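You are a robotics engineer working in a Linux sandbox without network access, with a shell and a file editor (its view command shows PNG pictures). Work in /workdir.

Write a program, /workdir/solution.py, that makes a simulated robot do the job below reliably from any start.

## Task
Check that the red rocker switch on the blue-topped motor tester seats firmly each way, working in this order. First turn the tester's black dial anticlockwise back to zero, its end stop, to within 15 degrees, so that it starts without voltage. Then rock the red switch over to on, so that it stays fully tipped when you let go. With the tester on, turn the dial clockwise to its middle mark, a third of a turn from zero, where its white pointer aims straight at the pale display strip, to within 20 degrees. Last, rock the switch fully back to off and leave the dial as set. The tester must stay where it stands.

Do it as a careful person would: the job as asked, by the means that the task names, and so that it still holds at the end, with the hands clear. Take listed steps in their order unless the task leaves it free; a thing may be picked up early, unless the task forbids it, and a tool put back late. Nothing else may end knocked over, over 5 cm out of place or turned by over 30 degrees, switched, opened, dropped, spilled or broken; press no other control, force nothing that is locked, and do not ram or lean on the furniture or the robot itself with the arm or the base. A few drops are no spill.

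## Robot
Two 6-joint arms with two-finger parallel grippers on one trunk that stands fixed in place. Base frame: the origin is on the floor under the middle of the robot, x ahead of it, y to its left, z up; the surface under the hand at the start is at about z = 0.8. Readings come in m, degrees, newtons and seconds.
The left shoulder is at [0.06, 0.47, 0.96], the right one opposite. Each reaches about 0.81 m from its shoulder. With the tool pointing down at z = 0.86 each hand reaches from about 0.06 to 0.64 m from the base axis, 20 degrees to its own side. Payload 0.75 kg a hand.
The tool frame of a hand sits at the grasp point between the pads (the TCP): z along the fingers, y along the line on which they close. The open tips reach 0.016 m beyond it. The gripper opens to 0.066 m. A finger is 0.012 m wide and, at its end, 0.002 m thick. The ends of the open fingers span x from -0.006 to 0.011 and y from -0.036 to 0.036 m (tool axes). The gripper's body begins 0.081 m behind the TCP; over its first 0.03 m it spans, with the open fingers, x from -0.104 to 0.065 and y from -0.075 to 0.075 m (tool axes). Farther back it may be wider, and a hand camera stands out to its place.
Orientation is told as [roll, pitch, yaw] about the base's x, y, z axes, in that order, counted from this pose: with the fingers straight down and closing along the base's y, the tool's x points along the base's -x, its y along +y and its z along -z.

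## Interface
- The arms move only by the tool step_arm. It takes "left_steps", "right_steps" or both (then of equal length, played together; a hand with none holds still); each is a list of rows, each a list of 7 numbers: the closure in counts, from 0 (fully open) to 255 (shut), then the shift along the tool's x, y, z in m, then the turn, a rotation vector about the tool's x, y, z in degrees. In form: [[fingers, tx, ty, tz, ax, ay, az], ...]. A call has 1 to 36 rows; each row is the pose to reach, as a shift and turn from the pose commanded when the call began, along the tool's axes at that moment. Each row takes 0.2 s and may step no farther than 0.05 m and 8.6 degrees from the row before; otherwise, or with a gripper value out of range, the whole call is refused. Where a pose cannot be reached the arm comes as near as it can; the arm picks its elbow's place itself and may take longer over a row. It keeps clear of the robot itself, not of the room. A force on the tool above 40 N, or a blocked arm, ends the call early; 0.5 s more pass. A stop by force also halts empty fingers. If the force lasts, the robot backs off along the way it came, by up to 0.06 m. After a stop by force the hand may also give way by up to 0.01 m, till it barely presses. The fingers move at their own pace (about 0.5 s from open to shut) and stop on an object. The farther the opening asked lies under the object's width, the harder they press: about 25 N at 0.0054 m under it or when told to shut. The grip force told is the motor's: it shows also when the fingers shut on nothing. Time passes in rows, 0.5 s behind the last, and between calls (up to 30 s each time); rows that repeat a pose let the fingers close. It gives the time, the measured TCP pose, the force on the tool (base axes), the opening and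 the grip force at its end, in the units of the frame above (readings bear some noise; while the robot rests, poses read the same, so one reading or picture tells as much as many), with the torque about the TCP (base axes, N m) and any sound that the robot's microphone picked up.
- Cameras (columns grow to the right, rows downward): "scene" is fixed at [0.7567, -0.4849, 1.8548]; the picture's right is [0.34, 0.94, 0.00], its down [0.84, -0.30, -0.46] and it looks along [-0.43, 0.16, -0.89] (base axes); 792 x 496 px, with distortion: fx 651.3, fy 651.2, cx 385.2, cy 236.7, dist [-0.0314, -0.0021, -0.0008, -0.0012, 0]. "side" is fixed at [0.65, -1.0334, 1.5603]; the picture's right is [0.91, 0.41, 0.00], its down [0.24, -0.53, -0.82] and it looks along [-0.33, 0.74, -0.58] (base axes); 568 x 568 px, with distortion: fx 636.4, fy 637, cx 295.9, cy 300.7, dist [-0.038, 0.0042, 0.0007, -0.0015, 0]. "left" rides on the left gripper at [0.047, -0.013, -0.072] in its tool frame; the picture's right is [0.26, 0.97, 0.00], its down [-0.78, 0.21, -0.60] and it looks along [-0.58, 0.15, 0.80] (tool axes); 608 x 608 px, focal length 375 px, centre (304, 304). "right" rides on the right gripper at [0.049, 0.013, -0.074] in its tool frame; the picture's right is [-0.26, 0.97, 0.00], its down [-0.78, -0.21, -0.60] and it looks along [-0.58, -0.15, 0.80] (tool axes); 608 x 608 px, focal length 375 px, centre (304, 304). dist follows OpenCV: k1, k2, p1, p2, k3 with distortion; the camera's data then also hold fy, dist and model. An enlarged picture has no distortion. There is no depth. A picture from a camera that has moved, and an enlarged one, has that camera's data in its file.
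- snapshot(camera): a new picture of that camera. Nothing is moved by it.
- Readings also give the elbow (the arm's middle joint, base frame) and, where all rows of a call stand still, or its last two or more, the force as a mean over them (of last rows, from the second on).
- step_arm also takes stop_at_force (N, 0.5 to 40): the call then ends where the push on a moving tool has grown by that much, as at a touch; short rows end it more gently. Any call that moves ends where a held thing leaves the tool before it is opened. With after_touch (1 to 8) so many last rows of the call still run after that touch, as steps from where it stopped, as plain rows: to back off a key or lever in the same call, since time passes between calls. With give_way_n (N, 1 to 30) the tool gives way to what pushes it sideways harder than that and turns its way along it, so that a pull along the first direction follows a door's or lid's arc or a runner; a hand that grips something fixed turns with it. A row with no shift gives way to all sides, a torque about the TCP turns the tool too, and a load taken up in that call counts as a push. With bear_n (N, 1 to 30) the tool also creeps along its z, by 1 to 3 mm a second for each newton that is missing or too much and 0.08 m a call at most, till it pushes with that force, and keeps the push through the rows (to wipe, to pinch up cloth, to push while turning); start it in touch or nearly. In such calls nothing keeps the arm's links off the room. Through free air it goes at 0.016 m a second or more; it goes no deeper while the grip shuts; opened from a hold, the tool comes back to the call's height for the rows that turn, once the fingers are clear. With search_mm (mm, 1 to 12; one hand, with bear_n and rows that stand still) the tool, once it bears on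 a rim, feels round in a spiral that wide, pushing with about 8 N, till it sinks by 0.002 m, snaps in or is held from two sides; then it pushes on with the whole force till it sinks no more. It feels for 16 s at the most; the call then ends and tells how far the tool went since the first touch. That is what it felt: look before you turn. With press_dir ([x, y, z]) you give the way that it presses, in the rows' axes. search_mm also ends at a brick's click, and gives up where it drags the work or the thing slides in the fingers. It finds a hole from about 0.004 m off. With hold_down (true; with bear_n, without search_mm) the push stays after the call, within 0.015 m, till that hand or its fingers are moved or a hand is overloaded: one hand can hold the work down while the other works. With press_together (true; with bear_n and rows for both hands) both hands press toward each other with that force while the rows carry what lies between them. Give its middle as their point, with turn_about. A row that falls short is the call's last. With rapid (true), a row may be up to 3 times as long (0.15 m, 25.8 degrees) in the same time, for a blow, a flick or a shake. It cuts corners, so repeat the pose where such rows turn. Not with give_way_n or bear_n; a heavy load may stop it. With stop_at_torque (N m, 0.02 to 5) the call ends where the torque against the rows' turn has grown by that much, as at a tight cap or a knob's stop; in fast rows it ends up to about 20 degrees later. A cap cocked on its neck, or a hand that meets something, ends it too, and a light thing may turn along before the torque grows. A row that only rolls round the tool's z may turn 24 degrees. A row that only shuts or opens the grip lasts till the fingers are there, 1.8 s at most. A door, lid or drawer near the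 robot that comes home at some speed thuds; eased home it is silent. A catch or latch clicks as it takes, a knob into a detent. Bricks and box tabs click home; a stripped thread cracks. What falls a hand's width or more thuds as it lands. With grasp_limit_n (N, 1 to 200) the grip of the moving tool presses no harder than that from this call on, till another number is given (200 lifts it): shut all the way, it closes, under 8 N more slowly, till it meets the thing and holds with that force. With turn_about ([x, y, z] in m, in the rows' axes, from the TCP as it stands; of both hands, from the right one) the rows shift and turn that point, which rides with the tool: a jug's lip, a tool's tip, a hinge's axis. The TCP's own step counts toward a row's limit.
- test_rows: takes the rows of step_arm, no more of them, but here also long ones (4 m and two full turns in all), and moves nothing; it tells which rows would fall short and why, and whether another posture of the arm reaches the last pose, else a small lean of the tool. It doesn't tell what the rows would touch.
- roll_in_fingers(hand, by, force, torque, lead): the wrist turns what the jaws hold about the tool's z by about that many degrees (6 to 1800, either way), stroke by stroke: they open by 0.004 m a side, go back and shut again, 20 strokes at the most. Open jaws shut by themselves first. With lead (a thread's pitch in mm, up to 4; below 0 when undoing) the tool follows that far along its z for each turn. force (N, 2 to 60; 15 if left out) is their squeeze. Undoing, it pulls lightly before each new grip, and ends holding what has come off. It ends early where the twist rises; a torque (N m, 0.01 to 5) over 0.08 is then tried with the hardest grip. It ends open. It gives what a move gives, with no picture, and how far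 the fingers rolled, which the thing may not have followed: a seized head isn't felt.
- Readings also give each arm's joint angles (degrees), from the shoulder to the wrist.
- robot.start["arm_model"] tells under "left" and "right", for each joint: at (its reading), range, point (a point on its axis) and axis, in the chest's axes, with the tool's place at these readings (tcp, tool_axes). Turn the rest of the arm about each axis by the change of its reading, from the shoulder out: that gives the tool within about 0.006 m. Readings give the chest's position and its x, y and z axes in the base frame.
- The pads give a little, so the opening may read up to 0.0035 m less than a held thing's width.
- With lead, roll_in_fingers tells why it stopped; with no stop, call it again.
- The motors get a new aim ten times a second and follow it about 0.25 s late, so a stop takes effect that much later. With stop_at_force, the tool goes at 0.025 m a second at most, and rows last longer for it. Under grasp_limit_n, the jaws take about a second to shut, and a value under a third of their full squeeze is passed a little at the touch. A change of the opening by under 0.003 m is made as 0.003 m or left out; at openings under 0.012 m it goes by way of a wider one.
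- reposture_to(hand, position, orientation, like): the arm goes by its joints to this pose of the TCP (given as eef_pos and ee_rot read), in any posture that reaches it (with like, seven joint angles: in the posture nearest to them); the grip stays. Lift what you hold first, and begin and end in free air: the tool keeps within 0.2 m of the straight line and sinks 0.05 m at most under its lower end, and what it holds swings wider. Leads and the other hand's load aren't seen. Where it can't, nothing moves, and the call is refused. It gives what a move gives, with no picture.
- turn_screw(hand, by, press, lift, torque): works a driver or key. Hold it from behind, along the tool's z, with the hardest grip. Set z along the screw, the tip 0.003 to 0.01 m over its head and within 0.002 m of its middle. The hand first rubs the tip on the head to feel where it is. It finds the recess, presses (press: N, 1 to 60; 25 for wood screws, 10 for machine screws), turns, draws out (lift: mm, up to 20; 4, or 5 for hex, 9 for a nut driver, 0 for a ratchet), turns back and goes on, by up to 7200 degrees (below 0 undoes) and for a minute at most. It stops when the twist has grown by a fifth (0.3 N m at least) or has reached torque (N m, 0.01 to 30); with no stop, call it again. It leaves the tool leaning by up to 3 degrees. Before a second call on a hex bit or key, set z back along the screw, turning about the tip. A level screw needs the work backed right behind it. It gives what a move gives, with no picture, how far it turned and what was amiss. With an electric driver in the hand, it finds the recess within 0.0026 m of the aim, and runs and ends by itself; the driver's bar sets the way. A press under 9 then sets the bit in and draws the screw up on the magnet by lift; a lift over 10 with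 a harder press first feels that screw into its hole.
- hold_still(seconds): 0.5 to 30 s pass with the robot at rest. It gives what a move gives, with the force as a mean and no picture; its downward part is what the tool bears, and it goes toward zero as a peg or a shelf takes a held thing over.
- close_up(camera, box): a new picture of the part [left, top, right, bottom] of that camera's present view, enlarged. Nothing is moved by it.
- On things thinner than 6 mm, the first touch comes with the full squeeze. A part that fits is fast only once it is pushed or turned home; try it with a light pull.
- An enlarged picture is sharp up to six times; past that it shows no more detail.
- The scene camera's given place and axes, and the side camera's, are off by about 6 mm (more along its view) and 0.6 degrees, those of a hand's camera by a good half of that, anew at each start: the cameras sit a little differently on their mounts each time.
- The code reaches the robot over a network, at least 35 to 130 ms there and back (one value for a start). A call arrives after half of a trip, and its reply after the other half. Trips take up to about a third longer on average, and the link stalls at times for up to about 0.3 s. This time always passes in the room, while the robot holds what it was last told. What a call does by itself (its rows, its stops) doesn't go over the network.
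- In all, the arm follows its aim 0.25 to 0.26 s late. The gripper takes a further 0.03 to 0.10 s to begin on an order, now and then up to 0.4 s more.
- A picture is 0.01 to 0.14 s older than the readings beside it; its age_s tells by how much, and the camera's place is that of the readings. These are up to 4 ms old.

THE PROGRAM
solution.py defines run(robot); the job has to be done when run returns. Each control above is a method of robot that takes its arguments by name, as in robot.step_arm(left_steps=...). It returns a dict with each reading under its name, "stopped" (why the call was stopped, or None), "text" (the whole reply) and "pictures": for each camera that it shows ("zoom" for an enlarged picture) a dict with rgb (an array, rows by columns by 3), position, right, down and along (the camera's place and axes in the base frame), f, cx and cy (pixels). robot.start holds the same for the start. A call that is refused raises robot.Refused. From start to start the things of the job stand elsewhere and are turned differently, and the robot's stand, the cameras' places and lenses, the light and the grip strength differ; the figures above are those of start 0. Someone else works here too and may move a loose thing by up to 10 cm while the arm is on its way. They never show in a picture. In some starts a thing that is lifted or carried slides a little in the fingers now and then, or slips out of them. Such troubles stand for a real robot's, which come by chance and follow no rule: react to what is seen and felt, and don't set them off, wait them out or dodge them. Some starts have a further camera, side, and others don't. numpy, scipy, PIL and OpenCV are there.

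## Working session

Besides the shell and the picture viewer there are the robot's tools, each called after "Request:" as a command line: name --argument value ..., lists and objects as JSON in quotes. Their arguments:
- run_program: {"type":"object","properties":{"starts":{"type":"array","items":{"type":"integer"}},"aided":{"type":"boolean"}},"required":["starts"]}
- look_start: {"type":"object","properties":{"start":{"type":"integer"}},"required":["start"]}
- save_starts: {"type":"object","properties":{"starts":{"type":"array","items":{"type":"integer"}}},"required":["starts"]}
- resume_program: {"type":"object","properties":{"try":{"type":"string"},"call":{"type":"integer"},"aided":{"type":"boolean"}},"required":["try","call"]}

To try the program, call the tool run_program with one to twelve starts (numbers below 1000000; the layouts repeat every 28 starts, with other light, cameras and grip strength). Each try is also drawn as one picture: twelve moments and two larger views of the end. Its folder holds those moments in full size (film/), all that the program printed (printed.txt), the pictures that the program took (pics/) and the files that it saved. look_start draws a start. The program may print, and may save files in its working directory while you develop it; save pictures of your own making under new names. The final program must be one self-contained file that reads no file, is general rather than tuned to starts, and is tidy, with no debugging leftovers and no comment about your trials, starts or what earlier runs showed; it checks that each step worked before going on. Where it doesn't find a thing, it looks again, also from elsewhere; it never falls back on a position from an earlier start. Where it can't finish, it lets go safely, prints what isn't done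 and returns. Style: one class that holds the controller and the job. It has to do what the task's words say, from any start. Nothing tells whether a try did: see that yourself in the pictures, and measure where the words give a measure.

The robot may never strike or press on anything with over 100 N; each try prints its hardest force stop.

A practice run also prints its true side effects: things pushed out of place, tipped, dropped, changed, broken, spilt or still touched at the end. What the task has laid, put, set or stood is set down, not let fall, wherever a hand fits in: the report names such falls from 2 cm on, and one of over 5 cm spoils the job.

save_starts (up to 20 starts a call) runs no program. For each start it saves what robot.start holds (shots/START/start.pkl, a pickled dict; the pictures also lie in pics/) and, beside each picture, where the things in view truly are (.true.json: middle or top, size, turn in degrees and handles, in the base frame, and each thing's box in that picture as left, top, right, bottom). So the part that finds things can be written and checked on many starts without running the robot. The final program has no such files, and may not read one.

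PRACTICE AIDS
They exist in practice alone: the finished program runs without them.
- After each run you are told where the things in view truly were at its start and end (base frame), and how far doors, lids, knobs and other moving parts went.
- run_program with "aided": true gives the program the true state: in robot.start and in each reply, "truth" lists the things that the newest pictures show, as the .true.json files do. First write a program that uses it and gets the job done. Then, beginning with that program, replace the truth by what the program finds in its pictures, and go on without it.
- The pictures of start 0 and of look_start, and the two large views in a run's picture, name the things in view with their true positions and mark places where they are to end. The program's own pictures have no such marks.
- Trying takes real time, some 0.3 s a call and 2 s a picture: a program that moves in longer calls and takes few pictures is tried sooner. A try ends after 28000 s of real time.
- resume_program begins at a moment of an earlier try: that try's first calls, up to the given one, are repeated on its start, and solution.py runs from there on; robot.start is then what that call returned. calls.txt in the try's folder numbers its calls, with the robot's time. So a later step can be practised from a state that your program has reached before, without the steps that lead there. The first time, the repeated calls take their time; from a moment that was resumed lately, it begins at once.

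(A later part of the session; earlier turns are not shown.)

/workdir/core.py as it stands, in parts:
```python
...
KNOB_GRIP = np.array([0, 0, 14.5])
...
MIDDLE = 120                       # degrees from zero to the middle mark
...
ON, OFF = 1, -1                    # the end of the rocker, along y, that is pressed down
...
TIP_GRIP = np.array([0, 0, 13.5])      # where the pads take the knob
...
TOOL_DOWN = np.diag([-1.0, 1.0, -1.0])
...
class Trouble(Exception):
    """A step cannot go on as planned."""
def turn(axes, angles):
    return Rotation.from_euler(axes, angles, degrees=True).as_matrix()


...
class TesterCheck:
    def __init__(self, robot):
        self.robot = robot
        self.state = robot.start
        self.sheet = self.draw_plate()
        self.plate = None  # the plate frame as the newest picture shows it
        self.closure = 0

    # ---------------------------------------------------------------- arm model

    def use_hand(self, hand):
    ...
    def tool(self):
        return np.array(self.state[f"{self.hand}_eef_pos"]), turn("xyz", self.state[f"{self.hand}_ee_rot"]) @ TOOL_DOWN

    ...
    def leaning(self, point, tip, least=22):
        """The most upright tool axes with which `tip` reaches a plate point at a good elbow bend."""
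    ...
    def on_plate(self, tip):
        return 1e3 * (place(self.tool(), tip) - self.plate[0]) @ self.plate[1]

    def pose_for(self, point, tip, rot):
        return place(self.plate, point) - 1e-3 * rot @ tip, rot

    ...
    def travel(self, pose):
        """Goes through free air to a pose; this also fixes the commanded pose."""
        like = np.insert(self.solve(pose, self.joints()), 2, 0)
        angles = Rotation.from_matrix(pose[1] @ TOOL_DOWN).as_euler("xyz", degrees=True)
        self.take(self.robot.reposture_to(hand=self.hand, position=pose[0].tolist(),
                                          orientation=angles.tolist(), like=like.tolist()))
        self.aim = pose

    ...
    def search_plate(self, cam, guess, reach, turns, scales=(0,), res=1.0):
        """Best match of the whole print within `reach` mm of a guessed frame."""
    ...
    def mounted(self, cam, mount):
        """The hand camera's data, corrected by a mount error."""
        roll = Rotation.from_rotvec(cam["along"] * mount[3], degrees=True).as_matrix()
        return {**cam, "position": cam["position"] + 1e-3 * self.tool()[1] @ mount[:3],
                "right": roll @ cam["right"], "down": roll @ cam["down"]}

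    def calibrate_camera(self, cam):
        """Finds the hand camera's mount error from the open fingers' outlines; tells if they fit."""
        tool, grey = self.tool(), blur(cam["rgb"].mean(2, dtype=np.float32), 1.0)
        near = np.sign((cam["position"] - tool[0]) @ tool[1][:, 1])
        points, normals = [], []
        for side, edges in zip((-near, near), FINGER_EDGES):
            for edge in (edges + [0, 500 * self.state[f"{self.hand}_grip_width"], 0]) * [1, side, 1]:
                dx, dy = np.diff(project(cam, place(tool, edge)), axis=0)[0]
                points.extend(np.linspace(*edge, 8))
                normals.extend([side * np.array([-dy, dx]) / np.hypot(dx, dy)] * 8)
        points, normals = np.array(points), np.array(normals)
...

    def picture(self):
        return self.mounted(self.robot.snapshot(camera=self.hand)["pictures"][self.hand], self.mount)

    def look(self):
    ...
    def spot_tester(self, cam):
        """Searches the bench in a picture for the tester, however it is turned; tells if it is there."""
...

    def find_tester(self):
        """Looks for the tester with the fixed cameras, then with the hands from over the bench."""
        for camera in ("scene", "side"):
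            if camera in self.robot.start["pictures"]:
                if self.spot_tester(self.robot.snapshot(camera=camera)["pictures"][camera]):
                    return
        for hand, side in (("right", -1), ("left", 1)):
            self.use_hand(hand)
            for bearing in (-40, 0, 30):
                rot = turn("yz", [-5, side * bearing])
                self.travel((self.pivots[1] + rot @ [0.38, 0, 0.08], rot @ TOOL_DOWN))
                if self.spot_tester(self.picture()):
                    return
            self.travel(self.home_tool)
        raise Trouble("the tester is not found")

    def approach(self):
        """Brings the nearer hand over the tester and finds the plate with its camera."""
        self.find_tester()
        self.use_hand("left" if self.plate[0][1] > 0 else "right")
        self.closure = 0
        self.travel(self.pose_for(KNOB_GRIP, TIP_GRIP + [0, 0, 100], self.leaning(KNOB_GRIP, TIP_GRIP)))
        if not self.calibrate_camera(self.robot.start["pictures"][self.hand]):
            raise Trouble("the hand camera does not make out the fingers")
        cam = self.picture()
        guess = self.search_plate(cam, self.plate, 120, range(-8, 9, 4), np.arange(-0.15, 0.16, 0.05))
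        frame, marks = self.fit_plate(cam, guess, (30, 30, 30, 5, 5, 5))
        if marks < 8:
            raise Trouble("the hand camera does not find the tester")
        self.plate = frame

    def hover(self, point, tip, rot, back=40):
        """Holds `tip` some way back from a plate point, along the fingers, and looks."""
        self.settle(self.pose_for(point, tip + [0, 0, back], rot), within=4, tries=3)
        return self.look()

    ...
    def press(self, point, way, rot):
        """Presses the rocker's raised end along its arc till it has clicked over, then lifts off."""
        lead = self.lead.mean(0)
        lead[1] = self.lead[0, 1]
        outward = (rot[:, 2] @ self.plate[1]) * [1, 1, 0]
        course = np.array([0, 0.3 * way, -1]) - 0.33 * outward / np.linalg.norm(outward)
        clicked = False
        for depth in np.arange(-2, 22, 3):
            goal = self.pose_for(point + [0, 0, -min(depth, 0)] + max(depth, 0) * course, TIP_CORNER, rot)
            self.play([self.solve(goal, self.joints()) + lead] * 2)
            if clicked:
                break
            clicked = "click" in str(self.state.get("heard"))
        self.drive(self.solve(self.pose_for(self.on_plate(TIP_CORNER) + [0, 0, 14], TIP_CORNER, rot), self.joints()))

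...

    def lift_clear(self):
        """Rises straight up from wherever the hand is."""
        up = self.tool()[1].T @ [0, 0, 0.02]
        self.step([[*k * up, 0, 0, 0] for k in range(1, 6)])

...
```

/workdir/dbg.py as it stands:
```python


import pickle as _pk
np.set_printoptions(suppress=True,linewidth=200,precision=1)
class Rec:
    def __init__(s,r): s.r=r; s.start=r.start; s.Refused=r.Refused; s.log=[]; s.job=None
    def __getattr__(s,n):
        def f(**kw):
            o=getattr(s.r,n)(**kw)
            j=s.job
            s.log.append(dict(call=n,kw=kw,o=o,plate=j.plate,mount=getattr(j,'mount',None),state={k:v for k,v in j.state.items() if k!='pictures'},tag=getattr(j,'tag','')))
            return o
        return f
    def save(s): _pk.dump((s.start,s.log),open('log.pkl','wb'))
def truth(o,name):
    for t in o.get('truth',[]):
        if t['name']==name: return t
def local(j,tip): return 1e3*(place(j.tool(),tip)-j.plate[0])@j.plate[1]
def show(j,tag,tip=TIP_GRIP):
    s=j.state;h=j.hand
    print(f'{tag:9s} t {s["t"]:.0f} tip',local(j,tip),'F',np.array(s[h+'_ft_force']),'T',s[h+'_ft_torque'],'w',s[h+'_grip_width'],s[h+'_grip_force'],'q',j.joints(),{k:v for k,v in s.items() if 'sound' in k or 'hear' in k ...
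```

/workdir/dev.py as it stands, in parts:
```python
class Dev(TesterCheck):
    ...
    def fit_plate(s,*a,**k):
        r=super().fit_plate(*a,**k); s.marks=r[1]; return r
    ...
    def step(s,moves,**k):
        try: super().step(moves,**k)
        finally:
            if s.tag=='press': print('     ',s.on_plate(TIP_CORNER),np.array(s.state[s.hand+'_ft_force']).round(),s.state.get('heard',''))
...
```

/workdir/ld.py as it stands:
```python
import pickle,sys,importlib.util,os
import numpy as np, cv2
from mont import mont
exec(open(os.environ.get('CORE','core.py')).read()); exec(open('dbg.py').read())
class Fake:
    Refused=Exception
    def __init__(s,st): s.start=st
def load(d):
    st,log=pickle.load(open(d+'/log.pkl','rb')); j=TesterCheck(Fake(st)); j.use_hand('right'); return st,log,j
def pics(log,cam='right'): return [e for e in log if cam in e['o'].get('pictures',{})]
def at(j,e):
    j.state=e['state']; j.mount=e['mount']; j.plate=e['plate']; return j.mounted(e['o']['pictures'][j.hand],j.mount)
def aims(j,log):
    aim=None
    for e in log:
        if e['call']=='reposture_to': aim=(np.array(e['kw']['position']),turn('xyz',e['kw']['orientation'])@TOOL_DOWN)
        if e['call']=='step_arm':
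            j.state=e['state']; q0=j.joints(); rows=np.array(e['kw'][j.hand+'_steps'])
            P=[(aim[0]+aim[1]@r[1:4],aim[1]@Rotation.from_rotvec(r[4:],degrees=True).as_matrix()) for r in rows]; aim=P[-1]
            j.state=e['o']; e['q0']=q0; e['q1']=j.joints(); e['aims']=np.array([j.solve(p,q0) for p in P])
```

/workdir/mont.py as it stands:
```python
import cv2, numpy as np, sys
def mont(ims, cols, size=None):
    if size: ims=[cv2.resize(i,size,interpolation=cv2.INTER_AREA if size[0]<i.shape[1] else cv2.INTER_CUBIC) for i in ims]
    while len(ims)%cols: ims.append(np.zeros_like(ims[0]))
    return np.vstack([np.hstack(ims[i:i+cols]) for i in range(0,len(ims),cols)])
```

```bash
cd /workdir; python3 - <<'E'
s=open('core.py').read()
a=s.index('    def find_tester('); b=s.index('    def hover(')
s=s[:a]+'''    def find_tester(self):
        """Looks for the tester with the fixed cameras, then with each hand from over the bench."""
        def seen_from(bearing):
            rot = turn("yz", [-5, bearing])
            self.travel((self.pivots[1] + rot @ [0.38, 0, 0.08], rot @ TOOL_DOWN))
            return self.spot_tester(self.picture())

        for camera in ("scene", "side"):
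            if camera in self.robot.start["pictures"] and self.spot_tester(self.snapshot(camera)):
                return
        for hand, inward in (("right", 1), ("left", -1)):
            self.use_hand(hand)
            found = any(seen_from(inward * bearing) for bearing in (35, 0, -35))
            self.travel(self.home_tool)
            if found:
                return
        raise Trouble("the tester is not found")

    def approach(self):
        """Brings the nearer hand from its home over the tester and finds the plate with its camera."""
        self.find_tester()
        self.use_hand("left" if self.plate[0][1] > 0 else "right")
        calibrated = self.calibrate_camera()
        self.travel(self.pose_for(KNOB_GRIP, TIP_GRIP + [0, 0, 100], self.leaning(KNOB_GRIP, TIP_GRIP)))
        if not (calibrated or self.calibrate_camera()):
            raise Trouble("the hand camera does not make out the fingers")
        cam = self.picture()
        guess = self.search_plate(cam, self.plate, 120, range(-8, 9, 4), np.arange(-0.15, 0.16, 0.05))
        frame, marks = self.fit_plate(cam, guess, (30, 30, 30, 5, 5, 5))
        if marks < 8:
            raise Trouble("the hand camera does not find the tester")
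        self.plate = frame

'''+s[b:]
a=s.index('    def lift_clear(')
s=s[:a]+'''    def withdraw(self):
        """Rises straight up from wherever the hand is, opens it and takes it home."""
        up = self.tool()[1].T @ [0, 0, 0.02]
        self.step([[*k * up, 0, 0, 0] for k in range(1, 6)])
        self.closure = 0
        self.step(np.zeros((3, 6)))
        self.travel(self.home_tool)

    def run(self):
        steps = [("turn the dial to zero", self.set_dial, 0),
                 ("switch on", self.set_switch, ON),
                 ("turn the dial to its middle mark", self.set_dial, MIDDLE),
                 ("switch off", self.set_switch, OFF)]
        for _ in range(5):
            try:
                self.approach()
                while steps:
                    _, action, goal = steps[0]
                    action(goal)
                    steps.pop(0)
            except (Trouble, self.robot.Refused) as trouble:
                print(f"Trouble: {trouble}")
            self.withdraw()
            if not steps:
                break
        print("Not done: " + "; ".join(name for name, _, _ in steps) if steps else "Done.")
'''
s=s.replace('''    def calibrate_camera(self, cam):
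        """Finds the hand camera's mount error from the open fingers' outlines; tells if they fit."""
''','''    def calibrate_camera(self):
        """Finds the hand camera's mount error from the open fingers' outlines; tells if they fit."""
        cam = self.snapshot(self.hand)
''')
s=s.replace('''    def picture(self):
        return self.mounted(self.robot.snapshot(camera=self.hand)["pictures"][self.hand], self.mount)
''','''    def snapshot(self, camera):
        return self.robot.snapshot(camera=camera)["pictures"][camera]

    def picture(self):
        return self.mounted(self.snapshot(self.hand), self.mount)
''')
s=s.replace('''        self.closure = 0

    # ---------------------------------------------------------------- arm model''','''        self.closure = 0
        self.use_hand("right")

    # ---------------------------------------------------------------- arm model''')
open('core.py','w').write(s)
E
cat core.py dbg.py dev.py > solution.py
```

```text
(no output)
```

Request:
run_program --starts '[2,7]' --aided true

```text
start 2: the program ran to its end; ended at 420 s after 320 calls; force stops 0; side effects: none; picture: runs/010_start2/film.png
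truly, at the start (base frame, m): volts dial middle [0.609, -0.115, 0.861], turned to 60.0 degrees (shut 0.0, open 240.0); tester power switch middle [0.604, -0.059, 0.855], turned to -12.0 degrees (shut -12.0, open 12.0); left bench drawer middle [0.41, -0.109, 0.691], slid to 0.0 (shut 0.0, open 0.33); motor tester middle [0.63, -0.12, 0.829], turned -90.0 degrees
truly, at the end (base frame, m): volts dial middle [0.608, -0.115, 0.861], turned to 0.0 degrees (shut 0.0, open 240.0); tester power switch middle [0.604, -0.059, 0.855], turned to -11.9 degrees (shut -12.0, open 12.0); left bench drawer middle [0.41, -0.109, 0.691], slid to 0.0 (shut 0.0, open 0.33); motor tester middle [0.63, -0.12, 0.829], turned -90.0 degrees
truly, parts that move: volts dial turns from 0 (shut) to 240 (open) degrees: 60 at the start, -0 to 60.1 on the way, 0 at the end; tester power switch turns from -12 (shut) to 12 (open) degrees: -12 at the start, -12 to -2.7 on the way, -11.9 at the end; left bench drawer slides from 0 (shut) to 330 (open) mm: 0 at the start, 0 to 0 on the way, 0 at the end
ocker -15 marks 9 [true dial 0.0 sw -11.8 at [0.608, -0.115, 0.852] yaw -90.0]
  reach [ 0.3  0.9 -0.7] calls 4 marks 9 lean 40
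  press [-56.    3.8   8.3]
      [-55.5   4.6  14.6] [-4. -4. -8.] 
      [-55.5   4.8  15.2] [ 2.  2. -3.] 
      [-56.5   5.4  16.3] [ 0.  2. -2.] 
      [-57.1   6.8  15.9] [16. 13.  0.] 
      [-56.6   6.5  14.1] [10.  8. -0.] 
      [-56.5   6.1  11.8] [15. 13.  0.] 
      [-55.2   5.9   9.1] [15. 13.  1.] 
      [-55.6   6.4   9.2] [11.  9.  3.] 
      [-56.    7.1  23.8] [12.  9.  2.] 
t 323 rocker -14 marks 9 [true dial 0.0 sw -11.8 at [0.608, -0.115, 0.852] yaw -90.0]
Trouble: the rocker stands at -14 degrees
t 336 rocker -14 marks 9 [true dial 0.0 sw -11.8 at [0.608, -0.115, 0.852] yaw -90.0]
  reach [ 0.5  0.3 -1.6] calls 7 marks 8 lean 40
  press [-56.    3.8   8.3]
      [-55.    3.6  11.8] [25. 19. -4.] 
      [-54.7   3.2  10.3] [24. 18. -3.] 
      [-55.1   3.6  10.8] [11.  9. -2.] 
      [-55.9   4.6  11.8] [15. 11. -0.] 
      [-56.    4.8  11. ] [15. 12.  1.] 
      [-56.1   5.1  11. ] [14. 12.  1.] 
      [-55.3   5.1   9.1] [14. 11.  1.] 
      [-55.    6.6   9.6] [11. 10.  2.] 
      [-53.6   7.3  22.3] [16. 12.  1.] 
t 361 rocker -14 marks 9 [true dial 0.0 sw -11.8 at [0.608, -0.115, 0.852] yaw -90.0]
  reach [0.2 1.4 0.3] calls 2 marks 9 lean 40
  press [-56.    3.8   8.3]
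      [-54.5   4.6  11.2] [26. 18. -2.] 
      [-54.5   4.3  10.6] [18. 13. -3.] 
      [-55.1   4.9  10.7] [21. 17. -2.] 
      [-55.2   5.2  10.4] [19. 15. -1.] 
      [-55.6   5.6  11. ] [11. 10. -0.] 
      [-55.1   5.5   8.6] [17. 14.  1.] 
      [-55.4   5.8   7.9] [16. 14.  2.] 
      [-55.2   6.6   6.9] [17. 14.  2.] 
      [-55.1   6.   21.3] [-1. -1. -3.] click
t 378 rocker -13 marks 9 [true dial 0.0 sw -11.9 at [0.608, -0.115, 0.852] yaw -90.0]
  reach [-0.  -0.3  0.1] calls 17 marks 9 lean 40
  press [-56.    3.8   8.3]
      [-56.6   4.1  15.6] [15. 11. -4.] 
      [-57.1   4.3  16.5] [18. 12. -2.] 
      [-58.    5.1  16.7] [19. 16. -1.] 
      [-57.8   5.2  15.1] [19. 15. -1.] 
      [-58.3   5.5  15.6] [13. 11.  0.] 
      [-58.4   5.7  15.1] [14. 11.  1.] 
      [-58.7   6.   14.8] [14. 11.  2.] 
      [-57.8   6.7  13.4] [11. 10.  3.] 
      [-59.3   5.3  25.9] [-4. -1. -2.] 
t 415 rocker -13 marks 9 [true dial 0.0 sw -11.9 at [0.608, -0.115, 0.852] yaw -90.0]
Trouble: the rocker stands at -13 degrees
Not done: switch on; turn the dial to its middle mark; switch off
calls 320 t 420.3 maxF 33 mount [ 1.9  2.5 -1.4  0.3]

start 7: the program ran to its end; ended at 324 s after 266 calls; force stops 0; side effects: none; picture: runs/010_start7/film.png
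truly, at the start (base frame, m): volts dial middle [0.608, -0.065, 0.861], turned to 60.0 degrees (shut 0.0, open 240.0); tester power switch middle [0.604, -0.009, 0.855], turned to -12.0 degrees (shut -12.0, open 12.0); left bench drawer middle [0.41, -0.059, 0.691], slid to 0.0 (shut 0.0, open 0.33); motor tester middle [0.63, -0.07, 0.829], turned -90.0 degrees; motor lead plug middle [0.599, -0.375, 0.806], turned 90.0 degrees
truly, at the end (base frame, m): volts dial middle [0.608, -0.065, 0.861], turned to 1.6 degrees (shut 0.0, open 240.0); tester power switch middle [0.604, -0.009, 0.855], turned to -12.0 degrees (shut -12.0, open 12.0); left bench drawer middle [0.41, -0.059, 0.691], slid to 0.0 (shut 0.0, open 0.33); motor tester middle [0.63, -0.07, 0.829], turned -90.0 degrees; motor lead plug middle [0.599, -0.375, 0.806], turned 90.0 degrees
truly, parts that move: volts dial turns from 0 (shut) to 240 (open) degrees: 60 at the start, 1.6 to 60.4 on the way, 1.6 at the end; tester power switch turns from -12 (shut) to 12 (open) degrees: -12 at the start, -12 to -12 on the way, -12 at the end; left bench drawer slides from 0 (shut) to 330 (open) mm: 0 at the start, 0 to 0 on the way, 0 at the end; motor pulley turns from 0 (shut) to 360 (open) degrees: -0 at the start, -0 to -0 on the way, -0 at the end
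 
t 242 rocker -15 marks 9 [true dial 1.6 sw -12.0 at [0.608, -0.065, 0.852] yaw -90.0]
  reach [-0.3  0.  -0.6] calls 3 marks 8 lean 49
  press [-56.    3.8   8.3]
      [-56.6   4.7  15.8] [12.  9. -4.] 
      [-57.2   5.3  17.1] [15. 13. -1.] 
      [-57.7   5.7  17.8] [17. 15.  0.] 
      [-57.5   5.7  16.4] [10.  9. -0.] 
      [-57.7   5.3  15.9] [13. 12. -0.] 
      [-57.9   6.1  16.5] [12. 10.  0.] 
      [-57.3   5.5  13.5] [13. 11.  1.] 
      [-55.9   6.1  12.1] [8. 8. 1.] 
      [-56.4   4.5  26.2] [10. 10. -1.] 
t 258 rocker -15 marks 9 [true dial 1.6 sw -12.0 at [0.608, -0.065, 0.852] yaw -90.0]
Trouble: the rocker stands at -15 degrees
t 271 rocker -14 marks 7 [true dial 1.6 sw -12.0 at [0.608, -0.065, 0.852] yaw -90.0]
  reach [-1.  -0.3  0.1] calls 4 marks 8 lean 49
  press [-56.    3.8   8.3]
      [-58.    4.   16.3] [16. 14. -3.] 
      [-58.1   4.3  16.4] [20. 18. -1.] 
      [-57.7   4.9  16.3] [18. 16. -3.] 
      [-57.5   5.5  15.4] [14. 12. -1.] 
      [-57.5   6.   15.5] [10.  9. -0.] 
      [-56.5   5.5  13.4] [13. 13. -0.] 
      [-56.9   6.3  13.6] [11. 10.  2.] 
      [-56.6   6.3  12.3] [10. 10.  2.] 
      [-57.3   5.8  26.5] [-4. -3. -2.] 
t 290 rocker -15 marks 8 [true dial 1.6 sw -12.0 at [0.608, -0.065, 0.852] yaw -90.0]
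  reach [-0.5 -0.   0. ] calls 3 marks 8 lean 49
  press [-56.    3.8   8.3]
      [-56.9   4.2  15.8] [19. 16. -3.] 
      [-57.    4.4  16.4] [10. 10. -3.] 
      [-57.6   5.2  17. ] [ 9.  8. -2.] 
      [-58.4   5.7  17.9] [14. 14.  2.] 
      [-58.6   6.2  18.4] [12. 12.  1.] 
      [-58.1   6.   16.4] [12. 10.  1.] 
      [-57.8   5.8  15.1] [11. 10.  2.] 
      [-57.5   6.   13.7] [10.  9.  2.] 
      [-58.9   5.8  27.4] [16. 13.  2.] 
t 305 rocker -14 marks 9 [true dial 1.6 sw -12.0 at [0.608, -0.065, 0.852] yaw -90.0]
  reach [-0.8  0.3  0.5] calls 2 marks 8 lean 49
  press [-56.    3.8   8.3]
      [-56.8   4.   15.1] [23. 18. -4.] 
      [-56.5   3.6  14.7] [ 2.  2. -5.] 
      [-57.4   4.6  15.8] [14. 12. -2.] 
      [-56.9   3.9  13.3] [18. 15. -1.] 
      [-57.1   4.4  14. ] [ 8.  7. -1.] 
      [-57.3   4.4  12.9] [14. 13.  1.] 
      [-57.3   5.   13.4] [7. 7. 1.] 
      [-57.8   5.6  14.2] [4. 5. 2.] 
      [-56.4   5.1  28.1] [-10.  -8.  -2.] 
t 319 rocker -16 marks 9 [true dial 1.6 sw -12.0 at [0.608, -0.065, 0.852] yaw -90.0]
Trouble: the rocker stands at -16 degrees
Not done: switch on; turn the dial to its middle mark; switch off
calls 266 t 324.3 maxF 30 mount [-1.7  2.2  5.   0.4]
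```

```bash
cd /workdir; sed -i 's/lead\[1\] = self.lead\[0, 1\]/lead[1] = self.lead[1, 1]/' core.py; cat core.py dbg.py dev.py > solution.py; head -30 runs/010_start2/printed.txt; head -22 runs/010_start7/printed.txt
```

```text
t 7 dial 60 marks 21 [true dial 60.0 sw -12.0 at [0.609, -0.115, 0.852] yaw -90.0]
  reach [ 0.4  0.9 -0. ] calls 2 marks 15 lean 28
  twist -45 w [0.0234, 0.0234, 0.0232, 0.0363]
t 21 dial 25 marks 14 [true dial 24.4 sw -12.0 at [0.609, -0.115, 0.852] yaw -90.0]
  reach [-0.3 -1.2  0.5] calls 6 marks 14 lean 28
  twist -32 w [0.0226, 0.0226, 0.0229, 0.0358]
t 39 dial 0 marks 15 [true dial -0.0 sw -12.0 at [0.608, -0.115, 0.852] yaw -90.0]
t 42 dial 0 marks 23 [true dial -0.0 sw -12.0 at [0.608, -0.115, 0.852] yaw -90.0]
t 45 rocker -13 marks 11 [true dial -0.0 sw -12.0 at [0.608, -0.115, 0.852] yaw -90.0]
  reach [-0.1 -0.8 -0.1] calls 5 marks 8 lean 39
  press [-56.    3.8   8.3]
      [-57.4   4.6  15.3] [24. 19. -2.] 
      [-57.2   4.4  13.5] [24. 18. -2.] 
      [-58.2   4.7  14.1] [20. 16. -1.] 
      [-58.2   5.5  14.8] [16. 13.  0.] 
      [-58.2   6.5  15.4] [10.  9.  1.] 
      [-57.6   6.7  13.6] [15. 12.  1.] 
      [-58.    7.2  13.8] [12. 10.  2.] 
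      [-57.6   7.9  12.6] [11.  9.  4.] 
      [-58.2   8.   26.6] [-14. -11.  -4.] 
t 65 rocker -14 marks 9 [true dial -0.0 sw -12.0 at [0.608, -0.115, 0.852] yaw -90.0]
  reach [0.2 0.2 0.7] calls 2 marks 7 lean 39
  press [-56.    3.8   8.3]
      [-57.3   3.5  17. ] [15. 11. -3.] 
      [-58.3   4.4  18.1] [18. 15. -1.] 
      [-58.1   4.1  16.2] [20. 16.  0.] 
      [-58.2   4.3  14.9] [18. 14. -0.] 
      [-57.3   4.4  13. ] [18. 16. -0.] 
      [-57.5   5.1  13.7] [8. 7. 2.] 
      [-57.3   6.4  14.3] [9. 8. 2.] 
t 7 dial 60 marks 21 [true dial 60.0 sw -12.0 at [0.608, -0.065, 0.852] yaw -90.0]
  reach [ 0.9 -0.3  0.7] calls 4 marks 13 lean 35
Trouble: the arm stopped: stopped in row 5 (right hand): the held thing left the tool; the commanded pose is now the measured one
t 30 dial 51 marks 20 [true dial 51.3 sw -12.0 at [0.608, -0.065, 0.852] yaw -90.0]
  reach [-0.3 -0.3  0.1] calls 10 marks 14 lean 36
  twist -35 w [0.0236, 0.0236, 0.0234, 0.0364]
t 52 dial 26 marks 15 [true dial 25.2 sw -12.0 at [0.608, -0.065, 0.852] yaw -90.0]
  reach [-0.4 -0.9 -0.6] calls 7 marks 14 lean 36
  twist -34 w [0.0236, 0.0236, 0.0234, 0.0364]
t 69 dial 3 marks 16 [true dial 1.6 sw -12.0 at [0.608, -0.065, 0.852] yaw -90.0]
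t 72 dial 1 marks 22 [true dial 1.6 sw -12.0 at [0.608, -0.065, 0.852] yaw -90.0]
t 74 rocker -16 marks 8 [true dial 1.6 sw -12.0 at [0.608, -0.065, 0.852] yaw -90.0]
  reach [-0.4 -0.4  0.5] calls 2 marks 8 lean 49
  press [-56.    3.8   8.3]
      [-57.4   4.2  17.3] [15. 13. -4.] 
      [-57.8   4.7  18.1] [10.  8. -2.] 
      [-58.3   5.2  19. ] [17. 15. -0.] 
      [-58.6   5.5  19. ] [14. 13.  0.] 
      [-58.4   5.3  16.7] [15. 13.  0.] 
      [-58.6   5.9  17.4] [6. 6. 1.] 
      [-58.1   7.4  18.2] [9. 8. 2.] 
      [-56.9   6.4  13.7] [7. 7. 3.] 
```

Request:
run_program --starts '[2,7]' --aided true

```text
start 2: the program ran to its end; ended at 263 s after 180 calls; force stops 0; side effects: none; picture: runs/011_start2/film.png
truly, at the start (base frame, m): volts dial middle [0.609, -0.115, 0.861], turned to 60.0 degrees (shut 0.0, open 240.0); tester power switch middle [0.604, -0.059, 0.855], turned to -12.0 degrees (shut -12.0, open 12.0); left bench drawer middle [0.41, -0.109, 0.691], slid to 0.0 (shut 0.0, open 0.33); motor tester middle [0.63, -0.12, 0.829], turned -90.0 degrees
truly, at the end (base frame, m): volts dial middle [0.608, -0.115, 0.861], turned to 119.5 degrees (shut 0.0, open 240.0); tester power switch middle [0.604, -0.059, 0.855], turned to -12.0 degrees (shut -12.0, open 12.0); left bench drawer middle [0.41, -0.109, 0.691], slid to 0.0 (shut 0.0, open 0.33); motor tester middle [0.63, -0.12, 0.829], turned -90.0 degrees
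truly, parts that move: volts dial turns from 0 (shut) to 240 (open) degrees: 60 at the start, -0 to 119.5 on the way, 119.5 at the end; tester power switch turns from -12 (shut) to 12 (open) degrees: -12 at the start, -12 to 12 on the way, -12 at the end; left bench drawer slides from 0 (shut) to 330 (open) mm: 0 at the start, 0 to 0 on the way, 0 at the end
-0.2 -0.1] calls 7 marks 17 lean 28
  twist -20 w [0.0223, 0.0223, 0.0223, 0.0363]
t 82 dial 0 marks 16 [true dial 0.0 sw -12.0 at [0.608, -0.115, 0.852] yaw -90.0]
t 85 dial 0 marks 23 [true dial 0.0 sw -12.0 at [0.608, -0.115, 0.852] yaw -90.0]
t 88 rocker -14 marks 9 [true dial 0.0 sw -12.0 at [0.608, -0.115, 0.852] yaw -90.0]
  reach [ 0.5  0.4 -1.1] calls 3 marks 9 lean 40
  press [-56.    3.8   8.3]
      [-55.8   4.2  11.8] [-7. -6.  3.] 
      [-55.6   3.5   7.5] [-14. -11.   4.] 
      [-56.4   4.8   6.9] [8. 6. 6.] 
      [-56.1   4.5   4.5] [4. 4. 7.] click
      [-55.8   5.8   4.4] [-6. -2.  7.] 
      [-56.6   6.7  22. ] [-12.  -9.  -3.] 
t 101 rocker 12 marks 9 [true dial 0.0 sw 12.0 at [0.608, -0.115, 0.852] yaw -90.0]
t 104 dial 1 marks 23 [true dial 0.0 sw 12.0 at [0.608, -0.115, 0.852] yaw -90.0]
  reach [ 0.4  1.4 -0.1] calls 10 marks 15 lean 28
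Trouble: the arm stopped: stopped in row 5 (right hand): the held thing left the tool; the commanded pose is now the measured one
t 137 dial 16 marks 22 [true dial 16.2 sw 12.0 at [0.608, -0.115, 0.852] yaw -90.0]
  reach [ 0.3  0.1 -1.2] calls 11 marks 14 lean 28
Trouble: the arm stopped: stopped in row 5 (right hand): the held thing left the tool; the commanded pose is now the measured one
t 173 dial 25 marks 23 [true dial 25.3 sw 12.0 at [0.608, -0.115, 0.852] yaw -90.0]
  reach [0.6 0.4 0.7] calls 6 marks 14 lean 28
  twist 44 w [0.0228, 0.0228, 0.0228, 0.0358]
t 190 dial 61 marks 16 [true dial 61.0 sw 12.0 at [0.608, -0.115, 0.852] yaw -90.0]
  reach [-0.  -0.1 -0.9] calls 9 marks 14 lean 28
  twist 44 w [0.025, 0.0244, 0.0236, 0.0364]
t 212 dial 98 marks 15 [true dial 96.1 sw 12.0 at [0.608, -0.115, 0.852] yaw -90.0]
  reach [-0.6  0.6  0.4] calls 8 marks 15 lean 28
  twist 24 w [0.0226, 0.0226, 0.0225, 0.0364]
t 232 dial 120 marks 17 [true dial 119.5 sw 12.0 at [0.608, -0.115, 0.852] yaw -90.0]
t 234 dial 121 marks 23 [true dial 119.5 sw 12.0 at [0.608, -0.115, 0.852] yaw -90.0]
t 237 rocker 10 marks 13 [true dial 119.5 sw 12.0 at [0.608, -0.115, 0.852] yaw -90.0]
  reach [ 0.4 -0.7 -0.7] calls 7 marks 9 lean 36
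  press [-56.  -10.2   8.3]
      [-55.8  -9.3  11.7] [-6. -6.  3.] 
      [-56.3  -9.   10.1] [6. 4. 6.] 
      [-56.5 -10.8   5.4] [14. 10.  9.] click
      [-56.5 -10.9   5.5] [17. 13. 10.] 
      [-55.1 -12.1  14.7] [-9. -7. -5.] 
t 258 rocker -13 marks 14 [true dial 119.5 sw -12.0 at [0.608, -0.115, 0.852] yaw -90.0]
Done.
calls 180 t 263.1 maxF 28 mount [ 2.9  2.1 -1.1  0.2]

start 7: the program ran to its end; ended at 193 s after 139 calls; force stops 0; side effects: none; picture: runs/011_start7/film.png
truly, at the start (base frame, m): volts dial middle [0.608, -0.065, 0.861], turned to 60.0 degrees (shut 0.0, open 240.0); tester power switch middle [0.604, -0.009, 0.855], turned to -12.0 degrees (shut -12.0, open 12.0); left bench drawer middle [0.41, -0.059, 0.691], slid to 0.0 (shut 0.0, open 0.33); motor tester middle [0.63, -0.07, 0.829], turned -90.0 degrees; motor lead plug middle [0.599, -0.375, 0.806], turned 90.0 degrees
truly, at the end (base frame, m): volts dial middle [0.608, -0.065, 0.861], turned to 116.1 degrees (shut 0.0, open 240.0); tester power switch middle [0.604, -0.009, 0.855], turned to -12.0 degrees (shut -12.0, open 12.0); left bench drawer middle [0.41, -0.059, 0.691], slid to 0.0 (shut 0.0, open 0.33); motor tester middle [0.63, -0.07, 0.829], turned -90.0 degrees; motor lead plug middle [0.599, -0.375, 0.806], turned 90.0 degrees
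truly, parts that move: volts dial turns from 0 (shut) to 240 (open) degrees: 60 at the start, -0 to 116.1 on the way, 116.1 at the end; tester power switch turns from -12 (shut) to 12 (open) degrees: -12 at the start, -12 to 12 on the way, -12 at the end; left bench drawer slides from 0 (shut) to 330 (open) mm: 0 at the start, 0 to 0 on the way, 0 at the end; motor pulley turns from 0 (shut) to 360 (open) degrees: -0 at the start, -0 to -0 on the way, -0 at the end
-0.2] calls 2 marks 14 lean 35
  twist -35 w [0.0232, 0.0232, 0.0232, 0.036]
t 70 dial 8 marks 16 [true dial 7.2 sw -12.0 at [0.608, -0.065, 0.852] yaw -90.0]
  reach [ 0.2 -0.4 -0.2] calls 5 marks 18 lean 35
  twist -14 w [0.0224, 0.0224, 0.0224, 0.0362]
t 85 dial 1 marks 20 [true dial -0.0 sw -12.0 at [0.608, -0.065, 0.852] yaw -90.0]
t 87 dial 0 marks 21 [true dial -0.0 sw -12.0 at [0.608, -0.065, 0.852] yaw -90.0]
t 90 rocker -15 marks 9 [true dial -0.0 sw -12.0 at [0.608, -0.065, 0.852] yaw -90.0]
  reach [-1.2 -0.8 -0.3] calls 4 marks 8 lean 49
  press [-56.    3.8   8.3]
      [-56.4   3.7   8.1] [-16. -14.   2.] 
      [-56.4   3.8   8. ] [-9. -7.  5.] 
      [-57.5   4.5   8.2] [3. 3. 7.] 
      [-57.3   5.5   5.6] [3. 4. 7.] click
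      [-55.9   7.4   5.2] [10.  8.  7.] 
      [-56.1   6.3  18.4] [-8. -6. -3.] 
t 104 rocker 12 marks 8 [true dial 0.0 sw 12.0 at [0.608, -0.065, 0.852] yaw -90.0]
t 106 dial 0 marks 21 [true dial 0.0 sw 12.0 at [0.608, -0.065, 0.852] yaw -90.0]
  reach [0.2 1.2 0.5] calls 4 marks 16 lean 35
  twist 35 w [0.0232, 0.0232, 0.0232, 0.0362]
t 120 dial 26 marks 14 [true dial 26.0 sw 12.0 at [0.608, -0.065, 0.852] yaw -90.0]
  reach [-0.5  1.   0.6] calls 2 marks 15 lean 35
  twist 35 w [0.0232, 0.0232, 0.0236, 0.0364]
t 130 dial 53 marks 14 [true dial 52.5 sw 12.0 at [0.608, -0.065, 0.852] yaw -90.0]
  reach [-0.6  0.7  0.4] calls 5 marks 15 lean 35
  twist 35 w [0.0232, 0.0232, 0.0234, 0.0364]
t 146 dial 81 marks 14 [true dial 79.2 sw 12.0 at [0.608, -0.065, 0.852] yaw -90.0]
  reach [ 0.4  1.1 -0.3] calls 5 marks 13 lean 35
  twist 35 w [0.0232, 0.0232, 0.0236, 0.0356]
t 162 dial 106 marks 14 [true dial 104.2 sw 12.0 at [0.608, -0.065, 0.852] yaw -90.0]
  reach [ 0.   0.1 -0.5] calls 2 marks 19 lean 35
  twist 15 w [0.0224, 0.0224, 0.0224, 0.0356]
t 172 dial 117 marks 17 [true dial 116.1 sw 12.0 at [0.608, -0.065, 0.852] yaw -90.0]
t 174 dial 117 marks 21 [true dial 116.1 sw 12.0 at [0.608, -0.065, 0.852] yaw -90.0]
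t 176 rocker 12 marks 9 [true dial 116.1 sw 12.0 at [0.608, -0.065, 0.852] yaw -90.0]
  reach [-1.1 -0.5  0.6] calls 3 marks 10 lean 46
  press [-56.  -10.2   8.3]
      [-56.6  -9.5  11. ] [6. 5. 5.] 
      [-56.4  -9.6   9.4] [4. 3. 5.] 
      [-55.4 -10.7   4.6] [6. 5. 4.] click
      [-55.4 -10.5   4.2] [16. 13.  8.] 
      [-55.1 -12.6  15.6] [-1. -1. -2.] 
t 188 rocker -15 marks 10 [true dial 116.1 sw -12.0 at [0.608, -0.065, 0.852] yaw -90.0]
Done.
calls 139 t 193.3 maxF 25 mount [-1.4  2.1  3.7  0.4]
```

```bash
cd /workdir; cat > an4.py <<'E'
from ld import *
import glob
for d in sorted(glob.glob('runs/01[01]_*')):
    st,log,j=load(d)
    for i,e in enumerate(log):
        if e['kw'].get('grasp_limit_n'):
            print(d,i,end=' ')
            for k in range(i-2,i+4):
                o=log[k]['o']
                if log[k]['call']=='step_arm' and k>=i:
                    j.state=o; j.plate=log[k]['plate']
                    print('|',o['right_grip_width'],o['right_grip_force'],j.on_plate(TIP_GRIP),'STOP' if o['stopped'] else '',end='')
            print()
st,log,j=load('runs/011_start2')
print([e['o']['text'] for e in log if e['o'].get('stopped')][0])
E
python3 an4.py; head -14 runs/011_start2/printed.txt;  head -14 runs/011_start7/printed.txt
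```

```text
runs/010_start2 8 | 0.0234 6.5 [ 0.7  0.6 14.8] | 0.0234 6.9 [ 0.7  0.5 14.8] | 0.0232 6.1 [-0.4 -1.  14.7] | 0.0363 0.0 [-0.2 -1.  15.6] 
runs/010_start2 19 | 0.0226 7.4 [ 0.4 -0.8 14.7] | 0.0226 6.8 [ 0.4 -0.8 14.7] | 0.0229 7.2 [-0.4 -1.1 15. ] | 0.0358 0.1 [-0.4 -1.1 15. ] 
runs/010_start7 10 | 0.0256 7.3 [ 1.2  1.2 15.8] | 0.0256 6.8 [ 1.2  1.1 15.8] | 0.0224 6.2 [-0.2  0.3 16.4] STOP| 0.0364 0.1 [ 0.4  0.7 16.4] 
runs/010_start7 33 | 0.0236 7.0 [ 2.4  1.8 14.7] | 0.0236 6.2 [ 2.4  1.8 14.8] | 0.0234 6.4 [-0.1 -0.  14.7] | 0.0364 0.1 [-0.1 -0.1 14.8] 
runs/010_start7 45 | 0.0236 6.9 [ 2.3  2.4 14.8] | 0.0236 6.8 [ 2.4  2.4 14.9] | 0.0234 5.9 [-0.   0.4 15. ] | 0.0364 0.0 [-0.   0.5 15. ] 
runs/011_start2 22 | 0.025 6.3 [ 1.   0.9 14. ] | 0.0248 5.7 [ 1.   0.6 14.3] | 0.0225 4.2 [ 0.2  0.3 15.1] STOP| 0.0364 0.1 [ 0.2  0.2 15. ] 
runs/011_start2 39 | 0.0232 6.4 [ 1.7 -0.2 14.5] | 0.0232 6.9 [ 1.7 -0.3 14.6] | 0.0231 6.0 [-0.4 -1.3 15.1] | 0.036 0.1 [-0.3 -1.2 15.1] 
runs/011_start2 51 | 0.0223 6.4 [ 1.   0.8 14.4] | 0.0223 7.2 [ 1.   0.8 14.5] | 0.0223 5.6 [-0.1 -0.1 15.1] | 0.0363 0.0 [-0.1 -0.1 15.1] 
runs/011_start2 83 | 0.0253 6.2 [ 0.5  0.1 12.2] | 0.0253 6.5 [ 0.5 -0.  12.3] | 0.0222 6.0 [ 1.8  1.  13.7] STOP| 0.0362 0.1 [ 1.8  1.  13.6] 
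runs/011_start2 107 | 0.0253 6.3 [ 0.5 -0.3 13.2] | 0.0253 6.5 [ 0.5 -0.3 13.3] | 0.0226 7.6 [ 1.   0.9 14. ] STOP| 0.0355 0.1 [ 1.   0.8 14. ] 
runs/011_start2 126 | 0.0228 3.2 [ 0.   1.3 18.2] | 0.0228 3.5 [-0.   1.3 18.1] | 0.0228 6.9 [ 2.4  3.2 17.5] | 0.0358 0.1 [ 2.4  3.2 17.5] 
runs/011_start2 140 | 0.025 6.9 [ 0.   0.3 14.1] | 0.0244 5.9 [ 0.2  0.5 14.4] | 0.0236 6.9 [ 2.4  2.3 14.6] | 0.0364 0.0 [ 2.4  2.3 14.6] 
runs/011_start2 153 | 0.0226 6.2 [ 0.7  0.9 15.3] | 0.0226 6.8 [ 0.7  0.9 15.4] | 0.0225 5.9 [ 2.   1.7 15.8] | 0.0364 0.0 [ 0.8  1.1 16. ] 
runs/011_start7 20 | 0.0256 6.3 [ 1.4  0.4 14.9] | 0.0256 6.4 [ 1.2  0.3 15. ] | 0.0224 5.3 [-0.5  0.  15.8] STOP| 0.0362 0.2 [ 0.1  0.5 15.8] 
runs/011_start7 39 | 0.0232 7.3 [ 1.4 -0.5 14.7] | 0.0232 7.5 [ 1.5 -0.5 14.6] | 0.0232 6.7 [ 0.2 -1.5 14.7] | 0.036 0.2 [ 0.4 -1.7 14.7] 
runs/011_start7 46 | 0.0232 6.3 [ 1.1  0.6 14.7] | 0.0232 6.8 [ 1.1  0.6 14.7] | 0.0232 5.4 [-0.3 -1.  15. ] | 0.036 0.0 [ 0.2 -0.7 15. ] 
runs/011_start7 56 | 0.0224 6.4 [ 1.   0.4 14.2] | 0.0224 6.8 [ 1.   0.4 14.2] | 0.0224 7.0 [ 0.5 -0.6 14.8] | 0.0362 0.0 [ 0.1 -0.1 15.2] 
runs/011_start7 83 | 0.0232 6.2 [-0.1 -0.  14.9] | 0.0232 6.8 [-0.1 -0.  15. ] | 0.0232 7.2 [ 1.4  0.9 15.2] | 0.0362 0.0 [ 1.3  1.2 15.6] 
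runs/011_start7 90 | 0.0232 7.0 [-0.8  0.8 14.6] | 0.0232 6.2 [-0.8  0.7 14.7] | 0.0236 6.5 [ 1.2  2.3 14.9] | 0.0364 0.0 [ 1.2  2.3 14.9] 
runs/011_start7 100 | 0.0232 7.5 [-0.6  0.5 14.9] | 0.0232 6.4 [-0.6  0.5 14.9] | 0.0234 6.3 [ 1.5  1.7 15.2] | 0.0364 0.1 [ 1.3  1.8 15.4] 
runs/011_start7 110 | 0.0232 6.5 [-0.5  0.6 14.7] | 0.0232 6.8 [-0.5  0.6 14.7] | 0.0236 7.5 [ 1.2  2.3 14.8] | 0.0356 0.0 [ 1.2  2.3 14.8] 
runs/011_start7 117 | 0.0224 6.4 [ 0.5  0.3 14.2] | 0.0224 6.5 [ 0.5  0.3 14.2] | 0.0224 7.5 [ 1.   1.  14.6] | 0.0356 0.1 [ 1.   1.1 14.8] 
t: 35.3
left_eef_pos: [0.276, 0.0882, 1.0826]
left_ee_rot: [0.7, 0.3, -0.1]
left_ft_force: [0.0, 0.0, -0.9]
left_ft_torque: [-0.02, -0.02, -0.04]
left_grip_width: 0.066
left_grip_force: 0.1
left_joint angles: [60.5, 17.3, 0.0, 62.4, 0.0, 101.1, 60.4]
left_elbow: [0.132, 0.3429, 1.229]
right_eef_pos: [0.6032, -0.1145, 0.8799]
right_ee_rot: [4.7, -27.5, 21.5]
right_ft_force: [4.5, 2.4, 1.1]
right_ft_torque: [-0.11, 0.16, 0.0]
right_grip_width: 0.0225
right_grip_force: 4.2
right_joint angles: [33.5, 47.8, 0.0, 53.9, -1.2, 50.5, 11.3]
right_elbow: [0.2787, -0.3252, 1.1169]
right joints allow a turn about the tool's z of: [160.0, -180.0]
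chest position: [0.0001, 0.0001, 0.9599]
chest axes: [[1.0, 0.0, 0.0], [0.0, 1.0, 0.0], [0.0, 0.0, 1.0]]
stopped in row 4 (right hand): the held thing left the tool; the commanded pose is now the measured one
t 7 dial 60 marks 21 [true dial 60.0 sw -12.0 at [0.609, -0.115, 0.852] yaw -90.0]
  reach [-0.2  0.3 -0.4] calls 16 marks 15 lean 28
Trouble: the arm stopped: stopped in row 4 (right hand): the held thing left the tool; the commanded pose is now the measured one
t 48 dial 51 marks 23 [true dial 51.5 sw -12.0 at [0.608, -0.115, 0.852] yaw -90.0]
  reach [ 0.1 -1.2  0. ] calls 4 marks 16 lean 28
  twist -44 w [0.0232, 0.0232, 0.0231, 0.036]
t 62 dial 14 marks 15 [true dial 13.7 sw -12.0 at [0.608, -0.115, 0.852] yaw -90.0]
  reach [-1.  -0.2 -0.1] calls 7 marks 17 lean 28
  twist -20 w [0.0223, 0.0223, 0.0223, 0.0363]
t 82 dial 0 marks 16 [true dial 0.0 sw -12.0 at [0.608, -0.115, 0.852] yaw -90.0]
t 85 dial 0 marks 23 [true dial 0.0 sw -12.0 at [0.608, -0.115, 0.852] yaw -90.0]
t 88 rocker -14 marks 9 [true dial 0.0 sw -12.0 at [0.608, -0.115, 0.852] yaw -90.0]
  reach [ 0.5  0.4 -1.1] calls 3 marks 9 lean 40
  press [-56.    3.8   8.3]
t 6 dial 60 marks 21 [true dial 60.0 sw -12.0 at [0.608, -0.065, 0.852] yaw -90.0]
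  reach [ 0.9 -0.1 -0.1] calls 14 marks 13 lean 35
Trouble: the arm stopped: stopped in row 5 (right hand): the held thing left the tool; the commanded pose is now the measured one
t 44 dial 56 marks 22 [true dial 55.8 sw -12.0 at [0.608, -0.065, 0.852] yaw -90.0]
  reach [ 0.4 -0.8  0. ] calls 6 marks 14 lean 35
  twist -35 w [0.0232, 0.0232, 0.0232, 0.036]
t 60 dial 34 marks 16 [true dial 30.8 sw -12.0 at [0.608, -0.065, 0.852] yaw -90.0]
  reach [ 0.6 -0.8 -0.2] calls 2 marks 14 lean 35
  twist -35 w [0.0232, 0.0232, 0.0232, 0.036]
t 70 dial 8 marks 16 [true dial 7.2 sw -12.0 at [0.608, -0.065, 0.852] yaw -90.0]
  reach [ 0.2 -0.4 -0.2] calls 5 marks 18 lean 35
  twist -14 w [0.0224, 0.0224, 0.0224, 0.0362]
t 85 dial 1 marks 20 [true dial -0.0 sw -12.0 at [0.608, -0.065, 0.852] yaw -90.0]
t 87 dial 0 marks 21 [true dial -0.0 sw -12.0 at [0.608, -0.065, 0.852] yaw -90.0]
```

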